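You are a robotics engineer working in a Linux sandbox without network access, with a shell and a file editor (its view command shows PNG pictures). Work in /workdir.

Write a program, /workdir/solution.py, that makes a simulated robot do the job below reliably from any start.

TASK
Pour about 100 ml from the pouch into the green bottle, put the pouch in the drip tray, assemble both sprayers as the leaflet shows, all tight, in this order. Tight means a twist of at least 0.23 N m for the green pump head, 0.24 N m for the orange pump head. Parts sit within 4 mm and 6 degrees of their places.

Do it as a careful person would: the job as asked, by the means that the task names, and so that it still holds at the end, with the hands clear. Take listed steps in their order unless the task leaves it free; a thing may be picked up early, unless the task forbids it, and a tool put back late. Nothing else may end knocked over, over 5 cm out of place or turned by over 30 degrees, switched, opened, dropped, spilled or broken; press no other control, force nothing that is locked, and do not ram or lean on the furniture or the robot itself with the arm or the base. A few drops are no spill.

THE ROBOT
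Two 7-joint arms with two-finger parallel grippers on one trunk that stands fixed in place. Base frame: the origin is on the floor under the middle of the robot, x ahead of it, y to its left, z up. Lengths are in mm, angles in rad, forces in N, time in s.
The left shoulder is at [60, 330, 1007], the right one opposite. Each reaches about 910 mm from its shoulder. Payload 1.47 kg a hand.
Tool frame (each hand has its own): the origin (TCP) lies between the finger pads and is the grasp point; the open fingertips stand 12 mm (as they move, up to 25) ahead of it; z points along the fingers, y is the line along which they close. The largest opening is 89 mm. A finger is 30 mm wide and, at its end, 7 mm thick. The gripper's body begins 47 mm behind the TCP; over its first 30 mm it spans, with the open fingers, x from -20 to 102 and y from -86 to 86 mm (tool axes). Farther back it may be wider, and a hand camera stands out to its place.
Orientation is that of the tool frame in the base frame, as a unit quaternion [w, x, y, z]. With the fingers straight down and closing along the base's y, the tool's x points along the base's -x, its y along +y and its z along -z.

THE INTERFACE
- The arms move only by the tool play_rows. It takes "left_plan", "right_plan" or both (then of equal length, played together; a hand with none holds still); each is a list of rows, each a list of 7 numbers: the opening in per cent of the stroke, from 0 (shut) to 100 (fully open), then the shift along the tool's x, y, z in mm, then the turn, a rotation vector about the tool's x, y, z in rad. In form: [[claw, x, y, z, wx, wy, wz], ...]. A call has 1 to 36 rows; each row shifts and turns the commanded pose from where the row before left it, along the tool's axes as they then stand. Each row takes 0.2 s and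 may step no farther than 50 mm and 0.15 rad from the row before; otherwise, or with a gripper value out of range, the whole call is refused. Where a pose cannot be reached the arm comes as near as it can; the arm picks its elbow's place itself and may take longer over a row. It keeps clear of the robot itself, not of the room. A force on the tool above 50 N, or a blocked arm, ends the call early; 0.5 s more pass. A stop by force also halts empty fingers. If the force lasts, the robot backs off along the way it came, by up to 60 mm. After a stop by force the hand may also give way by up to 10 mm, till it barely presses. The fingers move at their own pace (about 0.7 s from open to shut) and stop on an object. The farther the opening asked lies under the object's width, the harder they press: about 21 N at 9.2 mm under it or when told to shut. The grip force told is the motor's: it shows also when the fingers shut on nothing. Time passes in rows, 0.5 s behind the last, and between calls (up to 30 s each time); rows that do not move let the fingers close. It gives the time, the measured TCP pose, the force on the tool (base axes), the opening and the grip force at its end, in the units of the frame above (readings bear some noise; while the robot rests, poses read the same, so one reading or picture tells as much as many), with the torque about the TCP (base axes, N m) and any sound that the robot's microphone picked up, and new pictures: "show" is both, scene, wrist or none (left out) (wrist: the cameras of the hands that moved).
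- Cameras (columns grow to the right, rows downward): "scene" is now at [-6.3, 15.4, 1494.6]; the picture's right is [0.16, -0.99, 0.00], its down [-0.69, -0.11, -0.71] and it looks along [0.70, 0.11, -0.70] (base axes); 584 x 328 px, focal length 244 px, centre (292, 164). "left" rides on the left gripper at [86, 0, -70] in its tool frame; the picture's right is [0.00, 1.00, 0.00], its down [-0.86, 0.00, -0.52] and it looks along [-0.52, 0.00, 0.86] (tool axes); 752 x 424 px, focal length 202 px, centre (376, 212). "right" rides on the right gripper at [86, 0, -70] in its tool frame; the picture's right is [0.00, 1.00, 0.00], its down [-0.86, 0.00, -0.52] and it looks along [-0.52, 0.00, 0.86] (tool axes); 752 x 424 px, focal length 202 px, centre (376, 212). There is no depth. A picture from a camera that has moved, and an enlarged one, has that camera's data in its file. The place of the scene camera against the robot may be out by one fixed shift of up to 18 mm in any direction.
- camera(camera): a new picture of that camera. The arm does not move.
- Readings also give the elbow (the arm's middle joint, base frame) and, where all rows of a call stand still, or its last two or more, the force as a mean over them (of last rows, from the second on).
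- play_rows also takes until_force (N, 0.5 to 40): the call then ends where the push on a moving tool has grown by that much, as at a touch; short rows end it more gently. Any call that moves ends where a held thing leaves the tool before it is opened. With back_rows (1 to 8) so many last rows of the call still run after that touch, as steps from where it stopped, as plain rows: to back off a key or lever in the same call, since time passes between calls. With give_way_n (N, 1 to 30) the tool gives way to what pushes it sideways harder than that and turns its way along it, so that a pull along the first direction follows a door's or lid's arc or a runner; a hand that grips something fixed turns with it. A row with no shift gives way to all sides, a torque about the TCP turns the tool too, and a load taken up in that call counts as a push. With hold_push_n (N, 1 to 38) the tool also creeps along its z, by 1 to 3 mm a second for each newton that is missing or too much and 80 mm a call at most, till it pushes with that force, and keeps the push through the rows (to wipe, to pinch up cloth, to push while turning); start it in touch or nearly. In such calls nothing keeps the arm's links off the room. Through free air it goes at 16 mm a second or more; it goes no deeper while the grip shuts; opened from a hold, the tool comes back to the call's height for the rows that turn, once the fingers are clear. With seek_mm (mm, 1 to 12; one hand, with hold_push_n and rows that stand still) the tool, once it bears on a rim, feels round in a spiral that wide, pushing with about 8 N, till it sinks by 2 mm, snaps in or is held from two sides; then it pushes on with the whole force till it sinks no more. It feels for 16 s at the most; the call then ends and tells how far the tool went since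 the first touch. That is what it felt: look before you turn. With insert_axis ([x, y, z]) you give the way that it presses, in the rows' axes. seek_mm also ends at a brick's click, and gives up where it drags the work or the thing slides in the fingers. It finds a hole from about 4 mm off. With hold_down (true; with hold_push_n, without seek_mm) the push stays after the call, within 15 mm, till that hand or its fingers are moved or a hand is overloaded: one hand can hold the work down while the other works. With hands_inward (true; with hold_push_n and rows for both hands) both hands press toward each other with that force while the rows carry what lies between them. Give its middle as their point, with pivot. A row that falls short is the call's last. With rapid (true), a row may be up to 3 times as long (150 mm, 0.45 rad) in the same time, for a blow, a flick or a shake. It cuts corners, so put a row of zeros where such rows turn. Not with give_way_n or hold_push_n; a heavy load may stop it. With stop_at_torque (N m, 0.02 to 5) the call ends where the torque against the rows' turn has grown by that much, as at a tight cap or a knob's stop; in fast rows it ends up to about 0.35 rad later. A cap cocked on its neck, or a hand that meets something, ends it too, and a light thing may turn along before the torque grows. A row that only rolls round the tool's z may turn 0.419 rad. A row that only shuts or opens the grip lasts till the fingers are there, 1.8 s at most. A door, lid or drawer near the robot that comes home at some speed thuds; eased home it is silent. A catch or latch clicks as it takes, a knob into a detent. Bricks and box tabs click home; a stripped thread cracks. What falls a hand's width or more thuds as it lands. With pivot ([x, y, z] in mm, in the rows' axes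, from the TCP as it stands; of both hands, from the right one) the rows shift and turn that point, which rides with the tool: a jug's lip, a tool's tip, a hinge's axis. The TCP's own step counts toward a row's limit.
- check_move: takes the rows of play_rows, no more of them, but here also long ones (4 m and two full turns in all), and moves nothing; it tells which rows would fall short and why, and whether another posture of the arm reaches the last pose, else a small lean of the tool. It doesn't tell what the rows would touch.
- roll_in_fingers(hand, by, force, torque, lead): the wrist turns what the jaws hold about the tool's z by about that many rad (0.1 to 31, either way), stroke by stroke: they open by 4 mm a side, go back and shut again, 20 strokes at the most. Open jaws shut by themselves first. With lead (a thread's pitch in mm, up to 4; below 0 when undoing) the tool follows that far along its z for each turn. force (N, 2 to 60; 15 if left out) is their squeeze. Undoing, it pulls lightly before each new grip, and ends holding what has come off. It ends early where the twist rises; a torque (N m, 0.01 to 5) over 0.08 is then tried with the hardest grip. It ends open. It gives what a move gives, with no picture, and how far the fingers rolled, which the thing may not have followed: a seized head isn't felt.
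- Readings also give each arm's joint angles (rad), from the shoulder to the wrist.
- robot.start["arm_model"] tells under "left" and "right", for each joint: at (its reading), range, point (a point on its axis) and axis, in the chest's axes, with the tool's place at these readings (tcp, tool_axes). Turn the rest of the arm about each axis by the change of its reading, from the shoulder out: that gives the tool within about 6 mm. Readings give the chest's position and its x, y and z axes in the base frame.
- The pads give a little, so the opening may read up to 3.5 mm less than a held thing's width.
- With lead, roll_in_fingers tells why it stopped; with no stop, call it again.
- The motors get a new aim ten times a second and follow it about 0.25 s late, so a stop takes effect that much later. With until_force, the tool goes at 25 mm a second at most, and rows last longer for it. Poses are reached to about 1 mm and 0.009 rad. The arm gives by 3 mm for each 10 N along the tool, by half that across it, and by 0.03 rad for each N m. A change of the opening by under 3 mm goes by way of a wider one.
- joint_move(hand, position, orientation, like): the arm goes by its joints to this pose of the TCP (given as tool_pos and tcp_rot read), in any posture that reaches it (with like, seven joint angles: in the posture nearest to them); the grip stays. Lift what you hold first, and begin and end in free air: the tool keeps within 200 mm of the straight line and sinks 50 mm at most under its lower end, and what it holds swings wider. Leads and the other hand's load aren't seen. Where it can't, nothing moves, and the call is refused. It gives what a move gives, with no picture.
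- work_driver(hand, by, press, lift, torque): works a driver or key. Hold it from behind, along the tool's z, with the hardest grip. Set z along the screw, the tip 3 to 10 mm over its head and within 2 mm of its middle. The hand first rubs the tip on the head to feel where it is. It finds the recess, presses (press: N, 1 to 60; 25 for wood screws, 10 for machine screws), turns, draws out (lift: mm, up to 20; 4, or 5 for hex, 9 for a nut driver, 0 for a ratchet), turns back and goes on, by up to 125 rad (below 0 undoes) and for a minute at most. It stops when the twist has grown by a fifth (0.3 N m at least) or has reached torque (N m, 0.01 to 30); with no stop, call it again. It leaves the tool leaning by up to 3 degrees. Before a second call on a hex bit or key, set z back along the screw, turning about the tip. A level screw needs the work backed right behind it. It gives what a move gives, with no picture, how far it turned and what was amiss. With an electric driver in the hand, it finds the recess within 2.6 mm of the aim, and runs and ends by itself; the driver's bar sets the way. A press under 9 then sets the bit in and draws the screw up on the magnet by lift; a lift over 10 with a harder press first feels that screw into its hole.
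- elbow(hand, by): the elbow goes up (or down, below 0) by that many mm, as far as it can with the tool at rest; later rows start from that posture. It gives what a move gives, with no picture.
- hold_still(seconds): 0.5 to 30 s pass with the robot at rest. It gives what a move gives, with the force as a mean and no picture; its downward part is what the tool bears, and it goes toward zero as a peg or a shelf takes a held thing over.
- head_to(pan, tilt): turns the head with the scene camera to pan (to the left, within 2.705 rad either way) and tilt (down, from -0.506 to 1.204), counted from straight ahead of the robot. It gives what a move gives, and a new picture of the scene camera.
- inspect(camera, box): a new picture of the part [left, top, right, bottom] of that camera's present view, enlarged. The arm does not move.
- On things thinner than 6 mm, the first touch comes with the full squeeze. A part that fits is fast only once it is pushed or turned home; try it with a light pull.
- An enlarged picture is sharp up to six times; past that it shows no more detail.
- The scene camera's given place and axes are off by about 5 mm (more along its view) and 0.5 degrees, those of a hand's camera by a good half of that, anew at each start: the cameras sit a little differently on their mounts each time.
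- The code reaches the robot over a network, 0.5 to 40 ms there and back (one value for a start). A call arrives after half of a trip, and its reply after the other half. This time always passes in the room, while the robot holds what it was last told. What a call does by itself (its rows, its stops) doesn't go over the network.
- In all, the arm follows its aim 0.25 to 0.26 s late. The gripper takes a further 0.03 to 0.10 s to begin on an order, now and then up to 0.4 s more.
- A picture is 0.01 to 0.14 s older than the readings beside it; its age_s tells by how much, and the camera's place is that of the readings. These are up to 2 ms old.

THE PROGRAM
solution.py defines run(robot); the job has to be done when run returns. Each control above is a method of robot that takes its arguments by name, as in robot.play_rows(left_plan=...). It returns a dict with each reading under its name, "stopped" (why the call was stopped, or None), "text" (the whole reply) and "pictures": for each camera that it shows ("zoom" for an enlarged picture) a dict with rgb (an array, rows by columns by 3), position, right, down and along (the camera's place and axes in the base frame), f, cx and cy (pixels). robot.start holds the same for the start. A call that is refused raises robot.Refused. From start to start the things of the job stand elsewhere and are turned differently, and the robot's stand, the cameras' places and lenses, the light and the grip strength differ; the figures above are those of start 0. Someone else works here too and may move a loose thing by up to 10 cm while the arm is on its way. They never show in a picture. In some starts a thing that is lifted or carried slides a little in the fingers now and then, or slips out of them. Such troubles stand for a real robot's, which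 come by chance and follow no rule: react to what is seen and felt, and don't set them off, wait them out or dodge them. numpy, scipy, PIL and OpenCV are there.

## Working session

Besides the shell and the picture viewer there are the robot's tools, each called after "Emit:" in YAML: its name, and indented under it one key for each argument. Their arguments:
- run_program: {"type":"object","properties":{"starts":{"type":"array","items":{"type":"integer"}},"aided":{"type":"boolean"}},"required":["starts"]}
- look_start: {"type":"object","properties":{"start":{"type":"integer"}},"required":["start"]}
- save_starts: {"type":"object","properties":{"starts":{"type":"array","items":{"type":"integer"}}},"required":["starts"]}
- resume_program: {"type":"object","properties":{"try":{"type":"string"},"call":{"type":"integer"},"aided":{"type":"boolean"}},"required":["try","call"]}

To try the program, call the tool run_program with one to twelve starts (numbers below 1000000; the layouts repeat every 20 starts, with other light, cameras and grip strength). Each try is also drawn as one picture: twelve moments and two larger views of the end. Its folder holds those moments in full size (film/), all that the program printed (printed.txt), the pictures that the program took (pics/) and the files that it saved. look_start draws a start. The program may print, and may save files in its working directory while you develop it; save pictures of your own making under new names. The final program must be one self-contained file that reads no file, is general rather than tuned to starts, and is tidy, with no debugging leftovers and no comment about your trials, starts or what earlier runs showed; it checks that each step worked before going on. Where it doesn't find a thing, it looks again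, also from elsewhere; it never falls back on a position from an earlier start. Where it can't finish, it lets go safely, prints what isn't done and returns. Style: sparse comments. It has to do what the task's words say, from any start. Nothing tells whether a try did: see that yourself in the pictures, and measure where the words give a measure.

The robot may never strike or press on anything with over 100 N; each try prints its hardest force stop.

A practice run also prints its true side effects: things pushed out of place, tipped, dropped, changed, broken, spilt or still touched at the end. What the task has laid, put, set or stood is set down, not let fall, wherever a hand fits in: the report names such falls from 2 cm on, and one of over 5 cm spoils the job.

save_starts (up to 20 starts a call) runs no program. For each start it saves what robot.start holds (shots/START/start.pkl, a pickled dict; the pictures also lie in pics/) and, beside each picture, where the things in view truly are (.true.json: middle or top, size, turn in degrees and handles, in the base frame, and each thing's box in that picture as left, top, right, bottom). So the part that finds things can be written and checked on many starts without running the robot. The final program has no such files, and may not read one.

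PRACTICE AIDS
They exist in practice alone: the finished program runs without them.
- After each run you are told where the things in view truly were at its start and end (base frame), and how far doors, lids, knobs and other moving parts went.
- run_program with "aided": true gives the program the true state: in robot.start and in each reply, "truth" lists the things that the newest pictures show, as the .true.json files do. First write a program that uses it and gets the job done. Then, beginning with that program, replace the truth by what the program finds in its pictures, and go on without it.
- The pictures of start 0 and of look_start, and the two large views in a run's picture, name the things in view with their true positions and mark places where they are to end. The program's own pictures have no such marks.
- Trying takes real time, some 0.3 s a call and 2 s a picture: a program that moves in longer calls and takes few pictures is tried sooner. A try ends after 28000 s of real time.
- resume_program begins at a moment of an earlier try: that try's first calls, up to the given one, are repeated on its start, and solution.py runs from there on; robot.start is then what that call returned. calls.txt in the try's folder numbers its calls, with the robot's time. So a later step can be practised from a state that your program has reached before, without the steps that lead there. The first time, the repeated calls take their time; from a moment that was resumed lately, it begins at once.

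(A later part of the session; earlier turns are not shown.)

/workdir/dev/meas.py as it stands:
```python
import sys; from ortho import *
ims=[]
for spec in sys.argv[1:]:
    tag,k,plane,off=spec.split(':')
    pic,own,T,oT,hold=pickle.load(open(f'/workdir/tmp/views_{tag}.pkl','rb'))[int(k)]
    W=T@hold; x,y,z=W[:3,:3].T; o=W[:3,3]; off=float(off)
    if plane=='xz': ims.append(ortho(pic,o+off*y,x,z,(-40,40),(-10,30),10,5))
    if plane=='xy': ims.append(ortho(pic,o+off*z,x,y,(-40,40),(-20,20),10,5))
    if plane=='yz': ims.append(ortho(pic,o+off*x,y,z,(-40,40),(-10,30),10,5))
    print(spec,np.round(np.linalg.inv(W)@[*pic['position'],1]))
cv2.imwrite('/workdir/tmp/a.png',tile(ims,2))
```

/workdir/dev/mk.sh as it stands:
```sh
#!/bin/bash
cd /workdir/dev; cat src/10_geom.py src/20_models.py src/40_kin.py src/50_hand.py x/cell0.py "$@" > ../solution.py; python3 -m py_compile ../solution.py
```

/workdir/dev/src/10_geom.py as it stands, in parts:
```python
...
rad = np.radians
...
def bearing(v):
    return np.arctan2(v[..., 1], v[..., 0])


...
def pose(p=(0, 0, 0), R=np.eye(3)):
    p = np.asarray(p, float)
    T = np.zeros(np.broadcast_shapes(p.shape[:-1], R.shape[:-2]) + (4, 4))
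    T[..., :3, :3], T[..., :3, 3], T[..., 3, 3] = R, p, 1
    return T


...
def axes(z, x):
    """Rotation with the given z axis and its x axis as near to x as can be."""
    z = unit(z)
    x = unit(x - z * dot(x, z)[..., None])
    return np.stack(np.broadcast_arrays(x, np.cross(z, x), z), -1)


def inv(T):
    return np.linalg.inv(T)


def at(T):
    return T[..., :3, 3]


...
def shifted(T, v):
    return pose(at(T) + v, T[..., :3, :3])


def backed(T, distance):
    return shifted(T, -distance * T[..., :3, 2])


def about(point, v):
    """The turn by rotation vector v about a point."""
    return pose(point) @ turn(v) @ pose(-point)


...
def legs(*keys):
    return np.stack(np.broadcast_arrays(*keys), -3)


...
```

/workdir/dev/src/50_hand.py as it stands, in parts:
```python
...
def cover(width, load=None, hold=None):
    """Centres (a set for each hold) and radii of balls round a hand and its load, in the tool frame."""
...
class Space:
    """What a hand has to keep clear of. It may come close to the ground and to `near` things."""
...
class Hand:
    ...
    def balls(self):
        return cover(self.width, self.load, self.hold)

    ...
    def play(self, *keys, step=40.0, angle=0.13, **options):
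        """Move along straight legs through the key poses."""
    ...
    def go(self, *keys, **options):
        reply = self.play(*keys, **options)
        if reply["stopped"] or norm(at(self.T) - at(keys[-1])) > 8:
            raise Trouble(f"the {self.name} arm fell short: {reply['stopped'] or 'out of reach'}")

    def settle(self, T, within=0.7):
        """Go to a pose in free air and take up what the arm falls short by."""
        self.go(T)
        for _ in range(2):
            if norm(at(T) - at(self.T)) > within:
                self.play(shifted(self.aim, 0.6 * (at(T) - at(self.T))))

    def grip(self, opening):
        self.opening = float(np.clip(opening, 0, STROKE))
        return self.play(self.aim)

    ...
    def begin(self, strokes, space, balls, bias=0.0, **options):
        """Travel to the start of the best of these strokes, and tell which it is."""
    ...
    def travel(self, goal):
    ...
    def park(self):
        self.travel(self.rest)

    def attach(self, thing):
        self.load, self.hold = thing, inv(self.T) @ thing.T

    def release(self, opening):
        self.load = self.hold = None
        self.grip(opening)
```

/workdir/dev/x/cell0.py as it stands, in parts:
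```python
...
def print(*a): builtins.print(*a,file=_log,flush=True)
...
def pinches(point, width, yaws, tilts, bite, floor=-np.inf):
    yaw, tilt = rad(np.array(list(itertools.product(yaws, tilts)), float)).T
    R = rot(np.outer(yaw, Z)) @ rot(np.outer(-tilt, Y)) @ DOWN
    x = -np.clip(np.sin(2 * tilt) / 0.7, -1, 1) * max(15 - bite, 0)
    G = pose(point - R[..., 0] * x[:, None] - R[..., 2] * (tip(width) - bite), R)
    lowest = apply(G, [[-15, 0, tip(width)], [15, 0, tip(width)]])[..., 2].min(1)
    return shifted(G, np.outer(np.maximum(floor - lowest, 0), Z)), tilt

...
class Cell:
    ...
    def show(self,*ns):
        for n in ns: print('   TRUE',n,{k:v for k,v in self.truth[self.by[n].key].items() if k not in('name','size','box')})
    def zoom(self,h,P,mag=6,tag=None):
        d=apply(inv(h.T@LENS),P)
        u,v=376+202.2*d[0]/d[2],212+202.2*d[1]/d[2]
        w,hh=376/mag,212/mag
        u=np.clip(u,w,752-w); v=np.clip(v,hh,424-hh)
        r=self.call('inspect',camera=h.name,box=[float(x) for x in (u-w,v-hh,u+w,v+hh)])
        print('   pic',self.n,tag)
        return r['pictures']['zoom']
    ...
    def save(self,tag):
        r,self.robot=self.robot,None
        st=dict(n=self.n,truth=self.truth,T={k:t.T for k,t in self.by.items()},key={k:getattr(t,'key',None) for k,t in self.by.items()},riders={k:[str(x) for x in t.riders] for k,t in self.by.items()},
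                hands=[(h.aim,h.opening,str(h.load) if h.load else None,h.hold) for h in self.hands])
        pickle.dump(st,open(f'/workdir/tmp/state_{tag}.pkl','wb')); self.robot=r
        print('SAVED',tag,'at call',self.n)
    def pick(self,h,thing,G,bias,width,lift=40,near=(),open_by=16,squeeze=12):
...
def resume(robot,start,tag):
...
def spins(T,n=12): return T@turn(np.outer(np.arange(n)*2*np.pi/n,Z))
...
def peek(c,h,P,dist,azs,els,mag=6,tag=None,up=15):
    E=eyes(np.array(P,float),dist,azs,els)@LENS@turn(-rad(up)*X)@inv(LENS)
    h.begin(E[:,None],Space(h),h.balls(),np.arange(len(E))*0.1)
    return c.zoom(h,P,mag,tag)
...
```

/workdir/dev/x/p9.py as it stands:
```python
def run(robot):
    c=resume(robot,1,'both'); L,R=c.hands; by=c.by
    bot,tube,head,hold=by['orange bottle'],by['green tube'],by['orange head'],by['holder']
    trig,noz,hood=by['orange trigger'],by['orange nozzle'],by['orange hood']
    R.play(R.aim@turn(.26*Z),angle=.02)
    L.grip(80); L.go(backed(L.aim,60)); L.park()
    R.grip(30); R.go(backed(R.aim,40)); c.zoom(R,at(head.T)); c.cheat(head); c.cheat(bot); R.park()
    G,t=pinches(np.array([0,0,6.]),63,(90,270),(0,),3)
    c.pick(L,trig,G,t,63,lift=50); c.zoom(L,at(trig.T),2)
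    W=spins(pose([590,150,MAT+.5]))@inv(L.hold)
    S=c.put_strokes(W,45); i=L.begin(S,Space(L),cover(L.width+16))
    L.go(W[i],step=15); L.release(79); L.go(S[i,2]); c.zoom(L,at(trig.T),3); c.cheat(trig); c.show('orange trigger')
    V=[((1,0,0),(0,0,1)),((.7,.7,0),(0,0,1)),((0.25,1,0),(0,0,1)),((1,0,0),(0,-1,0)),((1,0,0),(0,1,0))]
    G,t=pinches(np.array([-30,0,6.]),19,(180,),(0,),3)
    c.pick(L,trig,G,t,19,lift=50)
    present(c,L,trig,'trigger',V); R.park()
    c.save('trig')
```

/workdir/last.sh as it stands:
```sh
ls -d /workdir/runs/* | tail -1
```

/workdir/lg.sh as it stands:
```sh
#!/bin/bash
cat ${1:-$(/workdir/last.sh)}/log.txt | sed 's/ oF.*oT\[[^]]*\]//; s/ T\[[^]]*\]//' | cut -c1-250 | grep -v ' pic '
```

View /workdir/tmp/a.png

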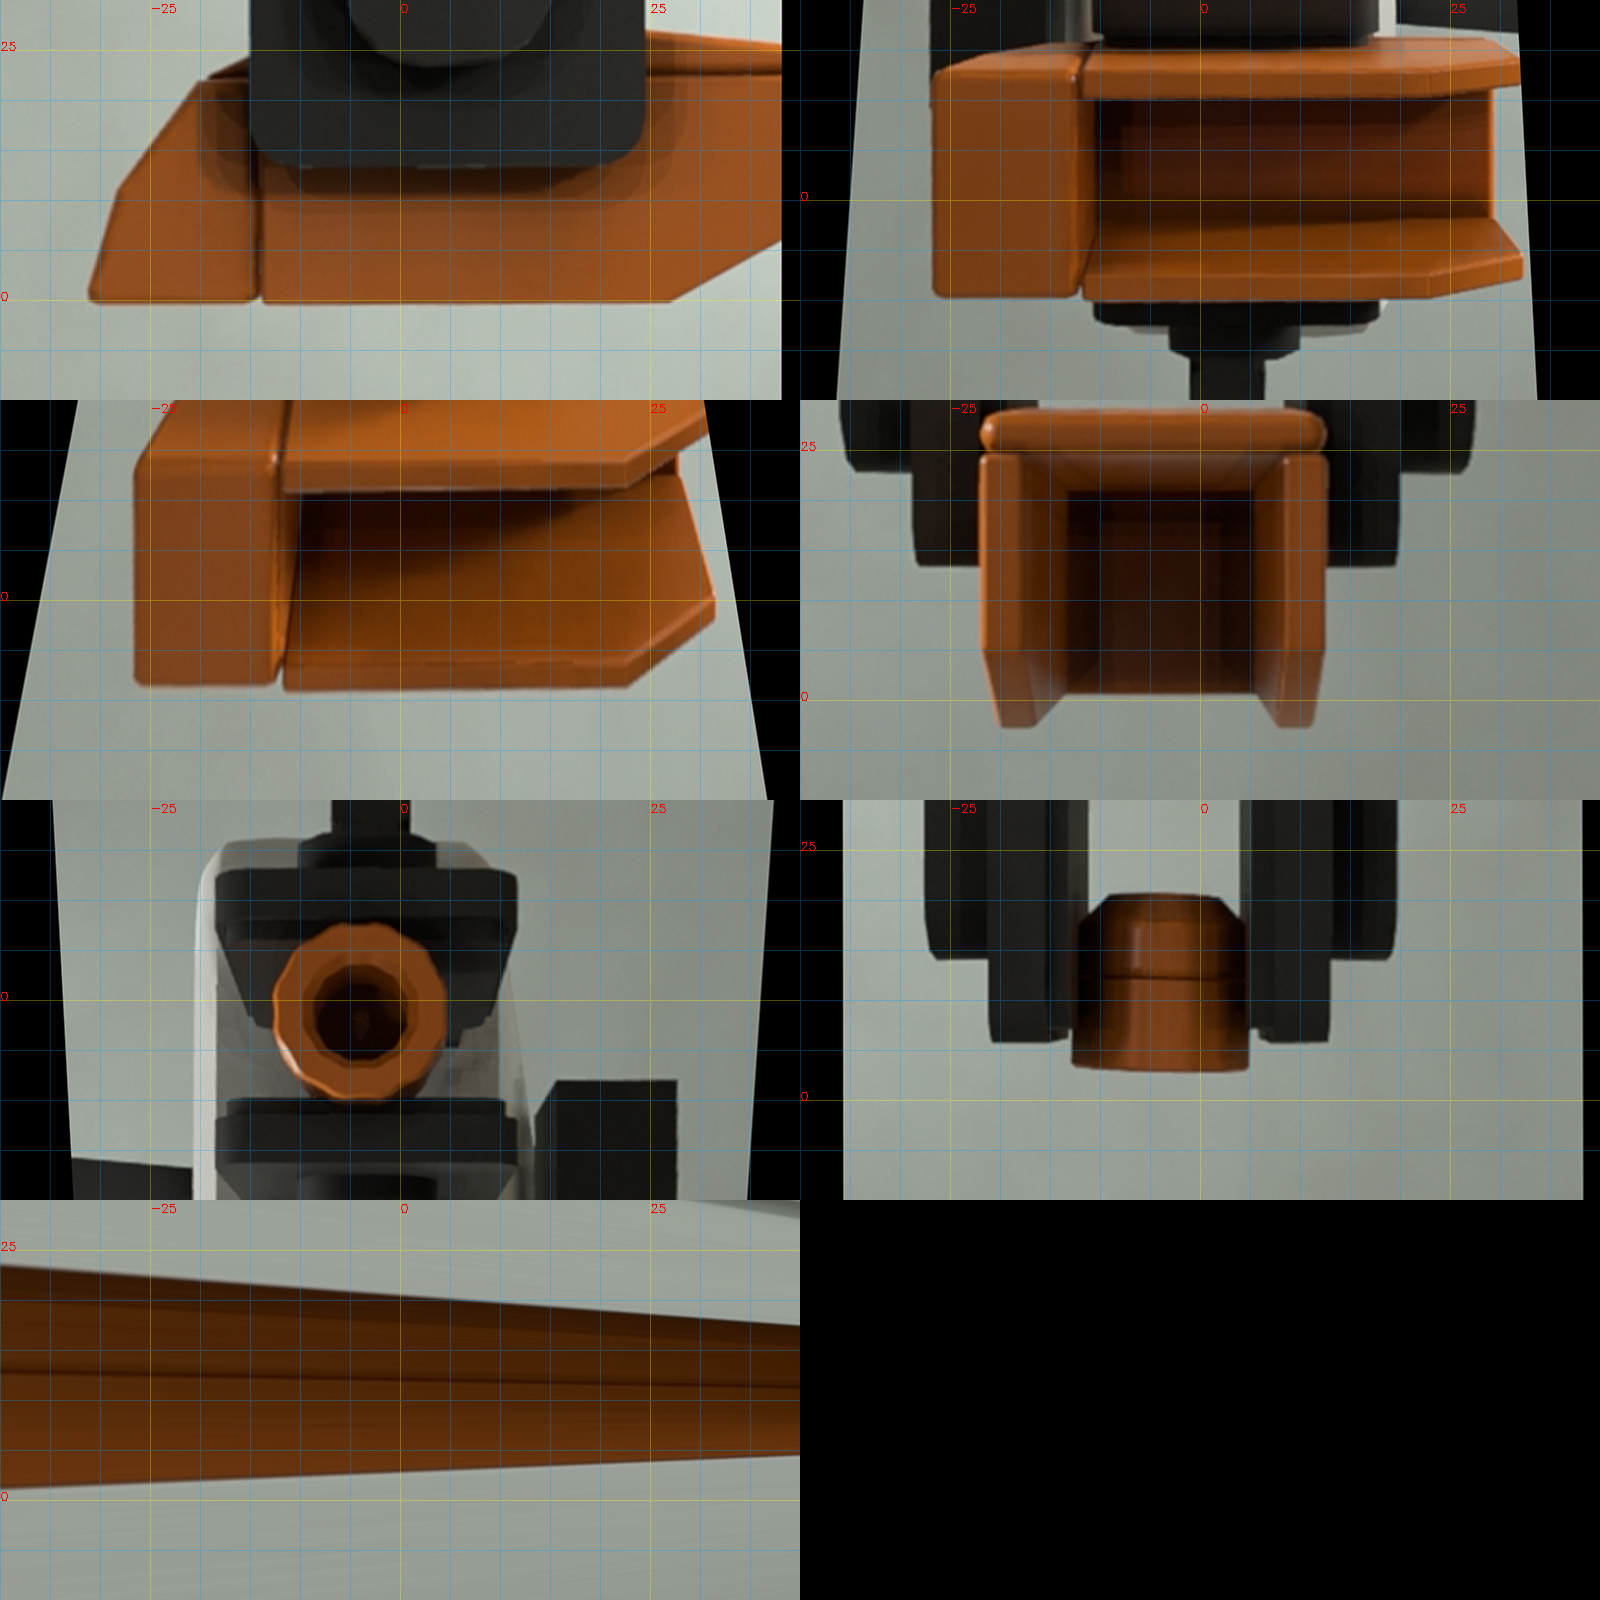

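View /workdir/tmp/b.png

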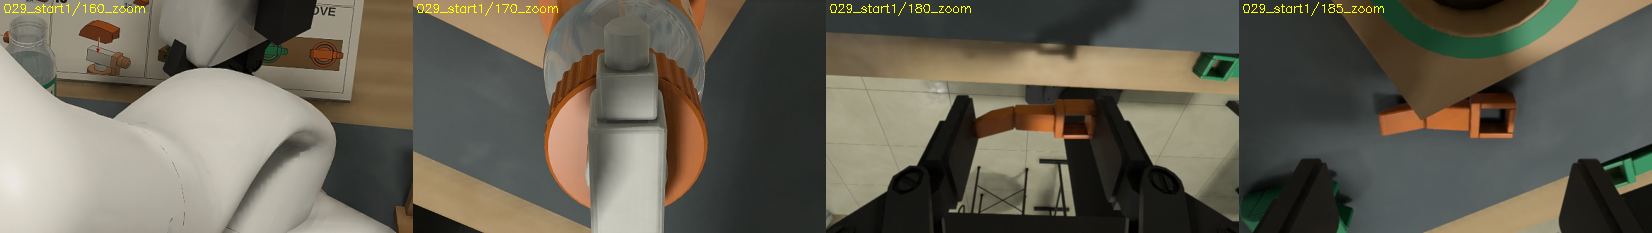

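```bash
cd /workdir/dev; sed -i 's/\[590,150,MAT/[560,165,MAT/' x/p9.py; ./mk.sh x/p9.py
```

```text
(no output)
```

Emit:
resume_program:
  try: "026_start1"
  call: 128
  aided: true

```text
start 1: the program ran to its end; ended at 248 s after 55 calls; force stops 0; side effects: spray orange trigger is still touched; picture: runs/030_start1/film.png
truly, at the start (base frame, mm): pouch middle [698.0, 378.0, 874.0], turned 85.0 degrees; green bottle middle [775.0, 120.0, 824.0], turned -78.0 degrees; spray drip top [800.0, 300.0, 753.0], turned -90.0 degrees; bottle holder middle [653.0, 31.0, 768.0], turned -89.0 degrees; dip tube middle [710.0, -244.0, 848.0], turned -90.0 degrees; orange bottle middle [607.0, -307.0, 824.0], turned 68.0 degrees; dip tube middle [710.0, -296.0, 848.0], turned -90.0 degrees; green pump head middle [571.0, 539.0, 757.0], turned -166.0 degrees; green trigger lever middle [507.0, 71.0, 747.0], turned -95.0 degrees; green nozzle middle [694.0, 270.0, 757.0], turned 97.0 degrees; green sprayer hood middle [581.0, 254.0, 761.0], turned -105.0 degrees; orange pump head middle [641.0, -392.0, 775.0], turned 97.0 degrees; orange trigger lever middle [498.0, 221.0, 747.0], turned 93.0 degrees; orange nozzle middle [577.0, -57.0, 757.0], turned -18.0 degrees; orange sprayer hood middle [499.0, -306.0, 752.0], turned -87.0 degrees
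truly, at the end (base frame, mm): pouch middle [698.0, 378.0, 874.0], turned 85.0 degrees; green bottle middle [775.0, 120.0, 824.0], turned -78.0 degrees; spray drip top [800.0, 300.0, 753.0], turned -90.0 degrees; bottle holder middle [654.0, 31.0, 768.0], turned -89.0 degrees; dip tube middle [655.0, -45.0, 844.0], turned -156.0 degrees; orange bottle middle [655.0, -44.0, 832.0], turned 12.0 degrees; dip tube middle [710.0, -296.0, 848.0], turned -90.0 degrees; green pump head middle [571.0, 539.0, 757.0], turned -166.0 degrees; green trigger lever middle [507.0, 71.0, 747.0], turned -95.0 degrees; green nozzle middle [694.0, 270.0, 757.0], turned 97.0 degrees; green sprayer hood middle [581.0, 254.0, 761.0], turned -105.0 degrees; orange pump head middle [656.0, -44.0, 918.0], turned 29.0 degrees; orange trigger lever middle [450.0, 0.0, 1131.0], turned 89.0 degrees; orange nozzle middle [577.0, -57.0, 757.0], turned -18.0 degrees; orange sprayer hood middle [499.0, -306.0, 752.0], turned -87.0 degrees
```

```bash
cd /workdir; ./lg.sh | grep -E '==|heard|stopp|skip|SAVED|TRUE' | cut -c1-200 | tail -60; ./lg.sh | grep -oE ' w[0-9.]+' | uniq | tr '\n' ' '; cd dev; python3 meas.py trigger:0:xz:0 trigger:2:xy:0 trigger:1:xy:0 trigger:3:yz:-31.5 trigger:4:yz:-31.5
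```

```text
   TRUE orange trigger {'centre': [560.0, 166.0, 756.0], 'yaw': 30.0, 'tilt': 0, 'foot_top_z': [749.0, 763.0]}
SAVED trig at call 182
 w16.4  w79.7  w29.9  w79.7  w62.1  w79.1  w35.2  w19.1  w29.9  w19.1  w29.9 trigger:0:xz:0 [ -0. 150.   7.   1.]
trigger:2:xy:0 [  -1.   36. -138.    1.]
trigger:1:xy:0 [ -1. 105. -99.   1.]
trigger:3:yz:-31.5 [150.   1.   6.   1.]
trigger:4:yz:-31.5 [-150.   -0.    6.    1.]
```

View /workdir/tmp/a.png

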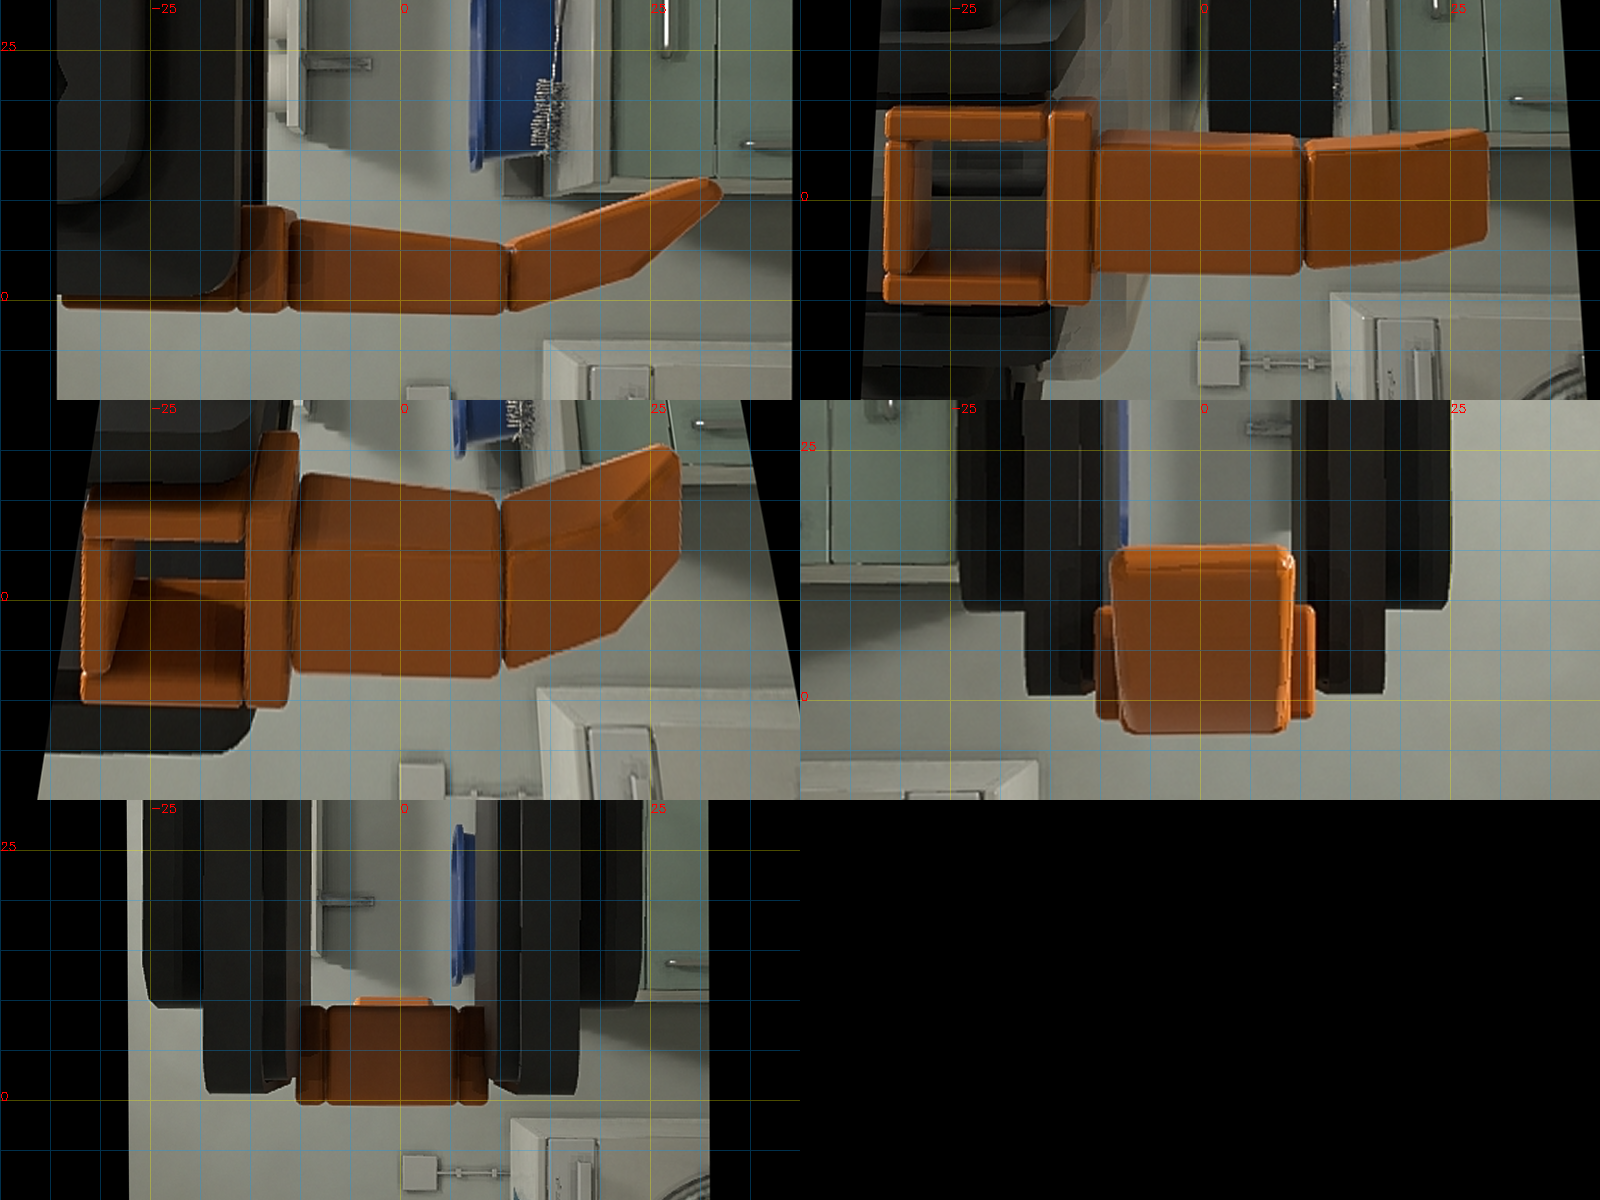

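```bash
cd /workdir/dev; cat > x/p10.py <<'E'
SEAT={'trigger':pose([24,0,21],axes(X,-Z)),'nozzle':pose([34.3,0,43],axes(X,-Z)),'hood':pose([-7.2,0,32.6])}
def probe(c,h,W,ax,offs,back=22,f=3):
    for o in offs:
        h.settle(shifted(W,ax*back+o),.4)
        e0=at(h.T)-at(W)
        r=h.play(shifted(h.aim,-ax*(back-1)),until_force=f,step=1.5)
        e=at(h.T)-at(W)
        print('== off',np.array(o),'start',e0-ax*(e0@ax),'end',e-ax*(e@ax),'left %.1f'%(e@ax),'F',h.force)
        if 'heard' in r['text']: return
        h.go(shifted(W,ax*back+o))
def press(c,h,W,ax,o=np.zeros(3),back=22):
    h.settle(shifted(W,ax*back+o),.4)
    h.play(shifted(h.aim,-ax*(back+2)),until_force=3,step=1.5)
    for k in range(12):
        r=h.play(shifted(h.aim,-ax*1.0)); e=at(h.T)-at(W); print('== press left %.1f'%(e@ax),'F %.1f'%(h.force@ax),e-ax*(e@ax))
        if h.force@ax>28: break
def run(robot):
    c=resume(robot,1,'trig'); L,R=c.hands; by=c.by
    bot,tube,head,hold=by['orange bottle'],by['green tube'],by['orange head'],by['holder']
    trig,noz,hood=by['orange trigger'],by['orange nozzle'],by['orange hood']
    L.park()
    head.T[2,3]=891.5
    G,t=pinches(np.array([-6,0,44.]),16,(180,),(0,),9)
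    W=head.T@G; M=about(at(head.T),Z*(rad(100)-bearing(head.T[:3,0])))
    i=R.begin(legs(backed(W,40),W,M@W),Space(R,near=[bot,tube],skip=[head]),R.balls())
    R.settle(backed(W[i],4)); R.go(backed(R.aim,-4)); R.grip(0); R.attach(head); print('head in hand',R.hold[:3,3]); R.hold[1,3]=0
    R.go(M@R.aim)
    W=head.T@SEAT['trigger']@inv(L.hold); ax=head.T[:3,0]; sd=head.T[:3,1]
    print('trig in hand',L.hold[:3])
    L.begin(legs(shifted(W,40*ax),W)[None],Space(L,skip=[head]),cover(35))
    c.zoom(L,at(trig.T),3); c.zoom(R,at(trig.T),2)
    L.go(L.aim); c.save('pretrig')
    probe(c,L,W,ax,[Z*v for v in (3,2,1,-3,-2,-1)]+[sd*v for v in (2,1,-2,-1)])
    press(c,L,W,ax)
    c.zoom(L,at(trig.T),3); c.show('orange head','orange trigger')
E
./mk.sh x/p10.py
```

```text
(no output)
```

Emit:
resume_program:
  try: "030_start1"
  call: 182
  aided: true

```text
start 1: the program ran to its end; ended at 336 s after 77 calls; force stops 0; side effects: spray orange pump is still touched; spray orange trigger is still touched; picture: runs/031_start1/film.png
truly, at the start (base frame, mm): pouch middle [698.0, 378.0, 874.0], turned 85.0 degrees; green bottle middle [775.0, 120.0, 824.0], turned -78.0 degrees; spray drip top [800.0, 300.0, 753.0], turned -90.0 degrees; bottle holder middle [653.0, 31.0, 768.0], turned -89.0 degrees; dip tube middle [710.0, -244.0, 848.0], turned -90.0 degrees; orange bottle middle [607.0, -307.0, 824.0], turned 68.0 degrees; dip tube middle [710.0, -296.0, 848.0], turned -90.0 degrees; green pump head middle [571.0, 539.0, 757.0], turned -166.0 degrees; green trigger lever middle [507.0, 71.0, 747.0], turned -95.0 degrees; green nozzle middle [694.0, 270.0, 757.0], turned 97.0 degrees; green sprayer hood middle [581.0, 254.0, 761.0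], turned -105.0 degrees; orange pump head middle [641.0, -392.0, 775.0], turned 97.0 degrees; orange trigger lever middle [498.0, 221.0, 747.0], turned 93.0 degrees; orange nozzle middle [577.0, -57.0, 757.0], turned -18.0 degrees; orange sprayer hood middle [499.0, -306.0, 752.0], turned -87.0 degrees
truly, at the end (base frame, mm): pouch middle [698.0, 378.0, 874.0], turned 85.0 degrees; green bottle middle [775.0, 120.0, 824.0], turned -78.0 degrees; bottle holder middle [655.0, 29.0, 768.0], turned -89.0 degrees; dip tube middle [659.0, -50.0, 845.0], turned -86.0 degrees; orange bottle middle [658.0, -49.0, 833.0], turned 82.0 degrees; dip tube middle [710.0, -296.0, 848.0], turned -90.0 degrees; green trigger lever middle [507.0, 71.0, 747.0], turned -95.0 degrees; green sprayer hood middle [581.0, 254.0, 761.0], turned -105.0 degrees; orange pump head middle [658.0, -51.0, 918.0], turned 99.0 degrees; orange trigger lever middle [652.0, -5.0, 910.0], turned -77.0 degrees; orange nozzle middle [577.0, -57.0, 757.0], turned -18.0 degrees; orange sprayer hood middle [499.0, -306.0, 752.0], turned -87.0 degrees; sprayer board middle [690.0, 30.0, 744.0], turned -90.0 degrees; tube stand middle [710.0, -270.0, 830.0], turned -90.0 degrees; sprayer leaflet middle [990.0, 17.0, 873.0], turned -89.0 degrees; drip tray middle [800.0, 300.0, 755.0], turned -90.0 degrees
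```

```bash
cd /workdir; ./lg.sh | grep -E '==|heard|skip|SAVED|TRUE|in hand|^ \[' | cut -c1-200 | tail -60
```

```text
head in hand [-6.17  0.03 59.29]
trig in hand [[ -1.     0.     0.   -30.17]
 [  0.     1.     0.     0.2 ]
 [ -0.     0.    -1.    27.54]]
SAVED pretrig at call 196
== off [0. 0. 3.] start [0.2  0.03 3.19] end [0.17 0.03 2.79] left 0.9 F [ 0.4 -0.3  0.2]
== off [0. 0. 2.] start [-0.45 -0.08  1.69] end [0.13 0.02 1.99] left 0.7 F [0.4 0.9 0. ]
== off [0. 0. 1.] start [0.02 0.   1.69] end [0.31 0.05 1.69] left 1.2 F [ 0.1 -0.1  1.5]
== off [-0. -0. -3.] start [-0.41 -0.07 -2.31] end [ 0.22  0.04 -2.21] left 16.6 F [-0.3  0.3 -0.4]
== off [-0. -0. -2.] start [ 0.15  0.02 -2.31] end [ 0.46  0.08 -2.51] left 16.3 F [-0.5  2.1  0.2]
== off [-0. -0. -1.] start [-0.76 -0.13 -1.41] end [0.35 0.06 0.09] left 13.9 F [-0.6 -0.1  0.4]
== off [-1.97 -0.34 -0.01] start [-2.1  -0.36 -0.01] end [-1.43 -0.24  0.19] left 7.5 F [-0.2  0.   1.6]
== off [-0.99 -0.17 -0.  ] start [-1.25 -0.21  0.09] end [-0.78 -0.13 -0.11] left 14.3 F [0.8 1.  1.9]
== off [1.97 0.34 0.01] start [1.86 0.32 0.69] end [2.09 0.36 0.79] left 6.4 F [-0.1  1.   0.2]
== off [0.99 0.17 0.  ] start [1.02 0.17 0.09] end [ 1.78  0.3  -1.01] left 14.0 F [ 0.   1.2 -0.4]
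== press left 12.6 F 1.6 [ 0.23  0.04 -0.41]
== press left 12.0 F 2.8 [ 0.64  0.11 -0.41]
== press left 12.5 F 3.2 [ 0.82  0.14 -0.71]
== press left 12.2 F 3.8 [ 0.77  0.13 -0.51]
== press left 11.5 F 5.5 [ 1.44  0.25 -0.51]
== press left 11.4 F 5.1 [ 1.54  0.26 -0.71]
== press left 11.2 F 6.2 [ 1.99  0.34 -0.71]
== press left 10.8 F 7.7 [ 1.73  0.3  -0.71]
== press left 10.1 F 8.9 [ 1.71  0.29 -0.61]
== press left 9.7 F 8.7 [ 1.84  0.32 -0.71]
== press left 8.9 F 9.5 [ 2.21  0.38 -1.11]
== press left 7.9 F 10.3 [ 2.55  0.44 -1.31]
   TRUE orange head {'centre': [658.0, -51.0, 918.0], 'yaw': 99.0, 'tilt': 2, 'foot_top_z': [892.0, 945.0]}
   TRUE orange trigger {'centre': [652.0, -5.0, 910.0], 'yaw': -77.0, 'tilt': 91, 'foot_top_z': [879.0, 942.0]}
```

```bash
cd /workdir/dev; sed -n '1,/^def run/p' x/p10.py | head -n -1 > x/fit0.py; cat > x/p11.py <<'E'
def run(robot):
    c=resume(robot,1,'pretrig'); L,R=c.hands; by=c.by
    bot,tube,head,hold=by['orange bottle'],by['green tube'],by['orange head'],by['holder']
    trig,noz,hood=by['orange trigger'],by['orange nozzle'],by['orange hood']
    W=shifted(head.T@SEAT['trigger']@inv(L.hold),2.4*Z); ax=head.T[:3,0]; sd=head.T[:3,1]
    probe(c,L,shifted(W,2*ax),ax,[Z*v for v in (2,1.5,1,-1.5,-1)]+[sd*v for v in (1.5,1,-1.5,-1)],back=20)
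    press(c,L,W,ax)
    c.zoom(L,at(trig.T),3); c.show('orange head','orange trigger')
    L.go(shifted(W,-ax)); L.release(32); L.go(shifted(W,45*ax)); c.zoom(L,at(trig.T),4); c.show('orange head','orange trigger')
    trig.T=head.T@SEAT['trigger']; head.riders.append(trig)
    peek(c,L,at(head.T)+30*Z+20*ax,150,(10,0,-10,-20),(0,10,20),5)
    G,t=pinches(np.array([0,0,10.]),18,range(0,360,30),(0,),5)
    c.pick(L,noz,G,t,18,lift=50); c.zoom(L,at(noz.T),4)
    W=shifted(head.T@SEAT['nozzle'],1.5*Z)
    W=spins(W,24)@inv(L.hold); W=W[W[:,2,0].argmax()]
    L.begin(legs(shifted(W,40*ax),W)[None],Space(L,skip=[head,trig]),cover(35)); c.zoom(L,at(noz.T),4)
    L.go(L.aim); c.save('prenoz')
    probe(c,L,shifted(W,1*ax),ax,[Z*v for v in (3,2,1,-3,-2,-1)]+[sd*v for v in (2,1,-2,-1)],back=12)
    press(c,L,W,ax,back=12)
    c.zoom(L,at(noz.T),3); c.show('orange head','orange nozzle')
E
./mk.sh x/fit0.py x/p11.py
```

```text
(no output)
```

Emit:
resume_program:
  try: "031_start1"
  call: 196
  aided: true

```text
start 1: the program crashed; ended at 351 s after 72 calls; force stops 0; side effects: spray orange pump is still touched; picture: runs/032_start1/film.png
truly, at the start (base frame, mm): pouch middle [698.0, 378.0, 874.0], turned 85.0 degrees; green bottle middle [775.0, 120.0, 824.0], turned -78.0 degrees; spray drip top [800.0, 300.0, 753.0], turned -90.0 degrees; bottle holder middle [653.0, 31.0, 768.0], turned -89.0 degrees; dip tube middle [710.0, -244.0, 848.0], turned -90.0 degrees; orange bottle middle [607.0, -307.0, 824.0], turned 68.0 degrees; dip tube middle [710.0, -296.0, 848.0], turned -90.0 degrees; green pump head middle [571.0, 539.0, 757.0], turned -166.0 degrees; green trigger lever middle [507.0, 71.0, 747.0], turned -95.0 degrees;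 green nozzle middle [694.0, 270.0, 757.0], turned 97.0 degrees; green sprayer hood middle [581.0, 254.0, 761.0], turned -105.0 degrees; orange pump head middle [641.0, -392.0, 775.0], turned 97.0 degrees; orange trigger lever middle [498.0, 221.0, 747.0], turned 93.0 degrees; orange nozzle middle [577.0, -57.0, 757.0], turned -18.0 degrees; orange sprayer hood middle [499.0, -306.0, 752.0], turned -87.0 degrees
truly, at the end (base frame, mm): pouch middle [698.0, 378.0, 874.0], turned 85.0 degrees; green bottle middle [775.0, 120.0, 824.0], turned -78.0 degrees; spray drip top [800.0, 300.0, 753.0], turned -90.0 degrees; bottle holder middle [655.0, 27.0, 768.0], turned -89.0 degrees; dip tube middle [657.0, -46.0, 844.0], turned -85.0 degrees; orange bottle middle [656.0, -46.0, 832.0], turned 83.0 degrees; green pump head middle [571.0, 539.0, 757.0], turned -166.0 degrees; green trigger lever middle [507.0, 71.0, 747.0], turned -95.0 degrees; green nozzle middle [694.0, 270.0, 757.0], turned 97.0 degrees; green sprayer hood middle [581.0, 254.0, 761.0], turned -105.0 degrees; orange pump head middle [656.0, -45.0, 918.0], turned 100.0 degrees; orange trigger lever middle [651.0, -15.0, 914.0], turned -97.0 degrees; orange nozzle middle [577.0, -57.0, 757.0], turned -18.0 degrees; orange sprayer hood middle [499.0, -306.0, 752.0], turned -87.0 degrees; sprayer board middle [690.0, 30.0, 744.0], turned -90.0 degrees; tube stand middle [710.0, -270.0, 830.0], turned -90.0 degrees
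Traceback (most recent call last):
  File "solution.py", line 834, in run
    c.pick(L,noz,G,t,18,lift=50); c.zoom(L,at(noz.T),4)
    ~~~~~~^^^^^^^^^^^^^^^^^^^^^^
  File "solution.py", line 758, in pick
    i=h.begin(S,Space(h,near=[thing,*near]),h.balls(),bias)
  File "solution.py", line 594, in begin
    raise Trouble(f"the {self.name} arm has no room or reach")
<run_path>.Trouble: the left arm has no room or reach
```

```bash
cd /workdir; ./lg.sh | grep -E '==|heard|skip|SAVED|TRUE|in hand|^ \[' | cut -c1-200 | tail -70;  ./lg.sh | grep -oE ' w[0-9.]+' | uniq | tr '\n' ' '
```

```text
== off [0. 0. 2.] start [0.56 0.1  2.09] end [0.68 0.12 1.79] left 6.7 F [-0.4  0.5  0.6]
== off [0.  0.  1.5] start [0.37 0.06 1.19] end [0.08 0.01 0.89] left 0.8 F [-0.2 -1.  -0.9]
== off [0. 0. 1.] start [-0.   -0.    1.59] end [-0.1  -0.02  0.59] left 0.3 F [0.1 1.1 0.4]
== off [-0.  -0.  -1.5] start [ 0.32  0.05 -1.31] end [ 0.16  0.03 -0.31] left 0.0 F [ 0.2 -1.2 -0.2]
== off [-0. -0. -1.] start [-0.27 -0.05 -0.51] end [-0.13 -0.02 -0.71] left 0.7 F [0.9 0.8 0.7]
== off [-1.48 -0.25 -0.01] start [-1.34 -0.23  0.19] end [-0.71 -0.12  0.19] left 0.2 F [ 2.9  0.6 -0.2]
== off [-0.99 -0.17 -0.  ] start [-1.11 -0.19 -0.11] end [-0.45 -0.08 -0.21] left -0.1 F [1.2 0.2 0.5]
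== off [1.48 0.25 0.01] start [ 1.1   0.19 -0.41] end [ 1.    0.17 -0.01] left -0.3 F [-0.5 -0.3  0.4]
== off [0.99 0.17 0.  ] start [ 0.62  0.11 -0.11] end [ 0.58  0.1  -0.41] left -0.4 F [ 0.4 -0.3  0.1]
#246 t=330.4 play_ l p[647.5   5.1 945.2] F[0.3 2.1 0.6] w19.0 heard: snap
== press left -1.6 F 2.7 [0.36 0.06 0.39]
== press left -1.9 F 4.4 [0.51 0.09 0.49]
== press left -2.3 F 6.7 [0.94 0.16 0.49]
== press left -2.4 F 6.7 [1.02 0.17 0.49]
== press left -2.8 F 6.8 [1.25 0.21 0.29]
== press left -3.7 F 9.2 [1.51 0.26 0.49]
== press left -3.7 F 8.4 [1.41 0.24 0.49]
== press left -4.4 F 9.3 [1.59 0.27 0.49]
== press left -4.8 F 10.4 [1.71 0.29 0.49]
== press left -5.8 F 11.0 [1.86 0.32 0.29]
== press left -6.3 F 12.7 [2.07 0.35 0.29]
== press left -7.1 F 12.5 [2.24 0.38 0.39]
   TRUE orange head {'centre': [658.0, -49.0, 918.0], 'yaw': 100.0, 'tilt': 0, 'foot_top_z': [892.0, 944.0]}
   TRUE orange trigger {'centre': [653.0, -20.0, 914.0], 'yaw': -156.0, 'tilt': 90, 'foot_top_z': [883.0, 946.0]}
   TRUE orange head {'centre': [656.0, -45.0, 918.0], 'yaw': 100.0, 'tilt': 1, 'foot_top_z': [892.0, 944.0]}
   TRUE orange trigger {'centre': [651.0, -15.0, 914.0], 'yaw': -91.0, 'tilt': 91, 'foot_top_z': [883.0, 945.0]}
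 w19.0  w31.7  w34.0 
```

```bash
cd /workdir/dev; cat > x/p11.py <<'E'
def run(robot):
    c=resume(robot,1,'pretrig'); L,R=c.hands; by=c.by
    bot,tube,head,hold=by['orange bottle'],by['green tube'],by['orange head'],by['holder']
    trig,noz,hood=by['orange trigger'],by['orange nozzle'],by['orange hood']
    W=shifted(head.T@SEAT['trigger']@inv(L.hold),2.4*Z); ax=head.T[:3,0]; sd=head.T[:3,1]
    L.settle(shifted(W,22*ax+2*Z+1*sd)); L.play(shifted(L.aim,-26*ax),until_force=3,step=2); print('== first',at(L.T)-at(W))
    r=L.play(L.aim,L.aim,hold_push_n=8,seek_mm=4); print('== seek',at(L.T)-at(W),r['text'][:0])
    L.release(32); L.play(shifted(W,45*ax)); L.aim=L.T; c.zoom(L,at(trig.T),4); c.zoom(R,at(trig.T),2); c.show('orange head','orange trigger')
    trig.T=head.T@SEAT['trigger']; head.riders.append(trig)
    L.park()
    A=R.aim; hd=R.hold; R.release(30); R.go(backed(A,40)); q=R.q; R.park()
    G,t=pinches(np.array([0,0,10.]),18,range(0,360,30),(0,),4)
    c.pick(L,noz,G,t,18,lift=50); c.zoom(L,at(noz.T),4); L.park()
    R.travel(q); R.go(A); R.grip(0); R.load,R.hold=head,hd; R.go(A)
    W=shifted(head.T@SEAT['nozzle'],1.5*Z)
    W=spins(W,24)@inv(L.hold); W=W[W[:,2,0].argmax()]
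    L.begin(legs(shifted(W,40*ax),W)[None],Space(L,skip=[head,trig]),cover(35)); c.zoom(L,at(noz.T),4); c.show('orange nozzle'); print('== noz',at(noz.T@pose([0,0,8.4])))
    L.go(L.aim); c.save('prenoz')
    probe(c,L,shifted(W,1*ax),ax,[Z*v for v in (3,2,1,-3,-2,-1)]+[sd*v for v in (2,1,-2,-1)],back=12)
    press(c,L,W,ax,back=12)
    c.zoom(L,at(noz.T),3); c.show('orange head','orange nozzle')
    L.go(shifted(W,-ax)); L.release(32); L.go(shifted(W,45*ax)); c.zoom(L,at(noz.T),4); c.show('orange head','orange nozzle')
    noz.T=head.T@SEAT['nozzle']; head.riders.append(noz); L.park()
    R.release(30); R.go(backed(A,40))
    G,t=pinches(np.array([0,0,14.]),23,(180,),(0,),4)
    c.pick(R,hood,G,t,23,lift=50)
    W=head.T@SEAT['hood']@inv(R.hold)
    R.begin(legs(shifted(W,40*Z),W)[None],Space(R,skip=[head,trig,noz]),cover(35)); c.zoom(R,at(hood.T),3)
    R.go(R.aim); c.save('prehood')
    probe(c,R,shifted(W,3*Z),Z,[ax*v for v in (3,2,1,-3,-2)]+[sd*v for v in (3,2,-3,-2)],back=20)
    press(c,R,W,Z)
    R.go(W); R.release(36); R.go(backed(W,45)); c.zoom(R,at(hood.T),3); c.show('orange head','orange hood'); R.park()
    hood.T=head.T@SEAT['hood']
    p=peek(c,L,at(head.T)+30*Z+10*ax,150,(10,0,-10,-20),(0,10,20),4)
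    pickle.dump([(p,p,head.T,None,np.eye(4))],open('/workdir/tmp/views_all.pkl','wb'))
E
./mk.sh x/fit0.py x/p11.py
```

```text
(no output)
```

Emit:
resume_program:
  try: "031_start1"
  call: 196
  aided: true

```text
start 1: the program ran to its end; ended at 475 s after 179 calls; force stops 0; side effects: none; picture: runs/033_start1/film.png
truly, at the start (base frame, mm): pouch middle [698.0, 378.0, 874.0], turned 85.0 degrees; green bottle middle [775.0, 120.0, 824.0], turned -78.0 degrees; spray drip top [800.0, 300.0, 753.0], turned -90.0 degrees; bottle holder middle [653.0, 31.0, 768.0], turned -89.0 degrees; dip tube middle [710.0, -244.0, 848.0], turned -90.0 degrees; orange bottle middle [607.0, -307.0, 824.0], turned 68.0 degrees; dip tube middle [710.0, -296.0, 848.0], turned -90.0 degrees; green pump head middle [571.0, 539.0, 757.0], turned -166.0 degrees; green trigger lever middle [507.0, 71.0, 747.0], turned -95.0 degrees; green nozzle middle [694.0, 270.0, 757.0], turned 97.0 degrees; green sprayer hood middle [581.0, 254.0, 761.0], turned -105.0 degrees; orange pump head middle [641.0, -392.0, 775.0], turned 97.0 degrees; orange trigger lever middle [498.0, 221.0, 747.0], turned 93.0 degrees; orange nozzle middle [577.0, -57.0, 757.0], turned -18.0 degrees; orange sprayer hood middle [499.0, -306.0, 752.0], turned -87.0 degrees
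truly, at the end (base frame, mm): pouch middle [698.0, 378.0, 874.0], turned 85.0 degrees; green bottle middle [775.0, 120.0, 824.0], turned -78.0 degrees; spray drip top [800.0, 300.0, 753.0], turned -90.0 degrees; bottle holder middle [654.0, 30.0, 768.0], turned -89.0 degrees; dip tube middle [655.0, -45.0, 844.0], turned -87.0 degrees; orange bottle middle [654.0, -44.0, 832.0], turned 81.0 degrees; dip tube middle [710.0, -296.0, 848.0], turned -90.0 degrees; green pump head middle [571.0, 539.0, 757.0], turned -166.0 degrees; green nozzle middle [694.0, 270.0, 757.0], turned 97.0 degrees; green sprayer hood middle [581.0, 254.0, 761.0], turned -105.0 degrees; orange pump head middle [654.0, -43.0, 918.0], turned 98.0 degrees; orange trigger lever middle [650.0, -14.0, 914.0], turned 8.0 degrees; orange nozzle middle [648.0, -2.0, 935.0], turned 1.0 degrees; orange sprayer hood middle [656.0, -52.0, 937.0], turned 98.0 degrees; sprayer board middle [690.0, 30.0, 744.0], turned -90.0 degrees; tube stand middle [710.0, -270.0, 830.0], turned -90.0 degrees
solution.py:759: RuntimeWarning: invalid value encountered in arccos
  print('  plan cpu',time.process_time()-t0,'tilt',np.degrees(np.arccos(-W[i,2,2])))
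```

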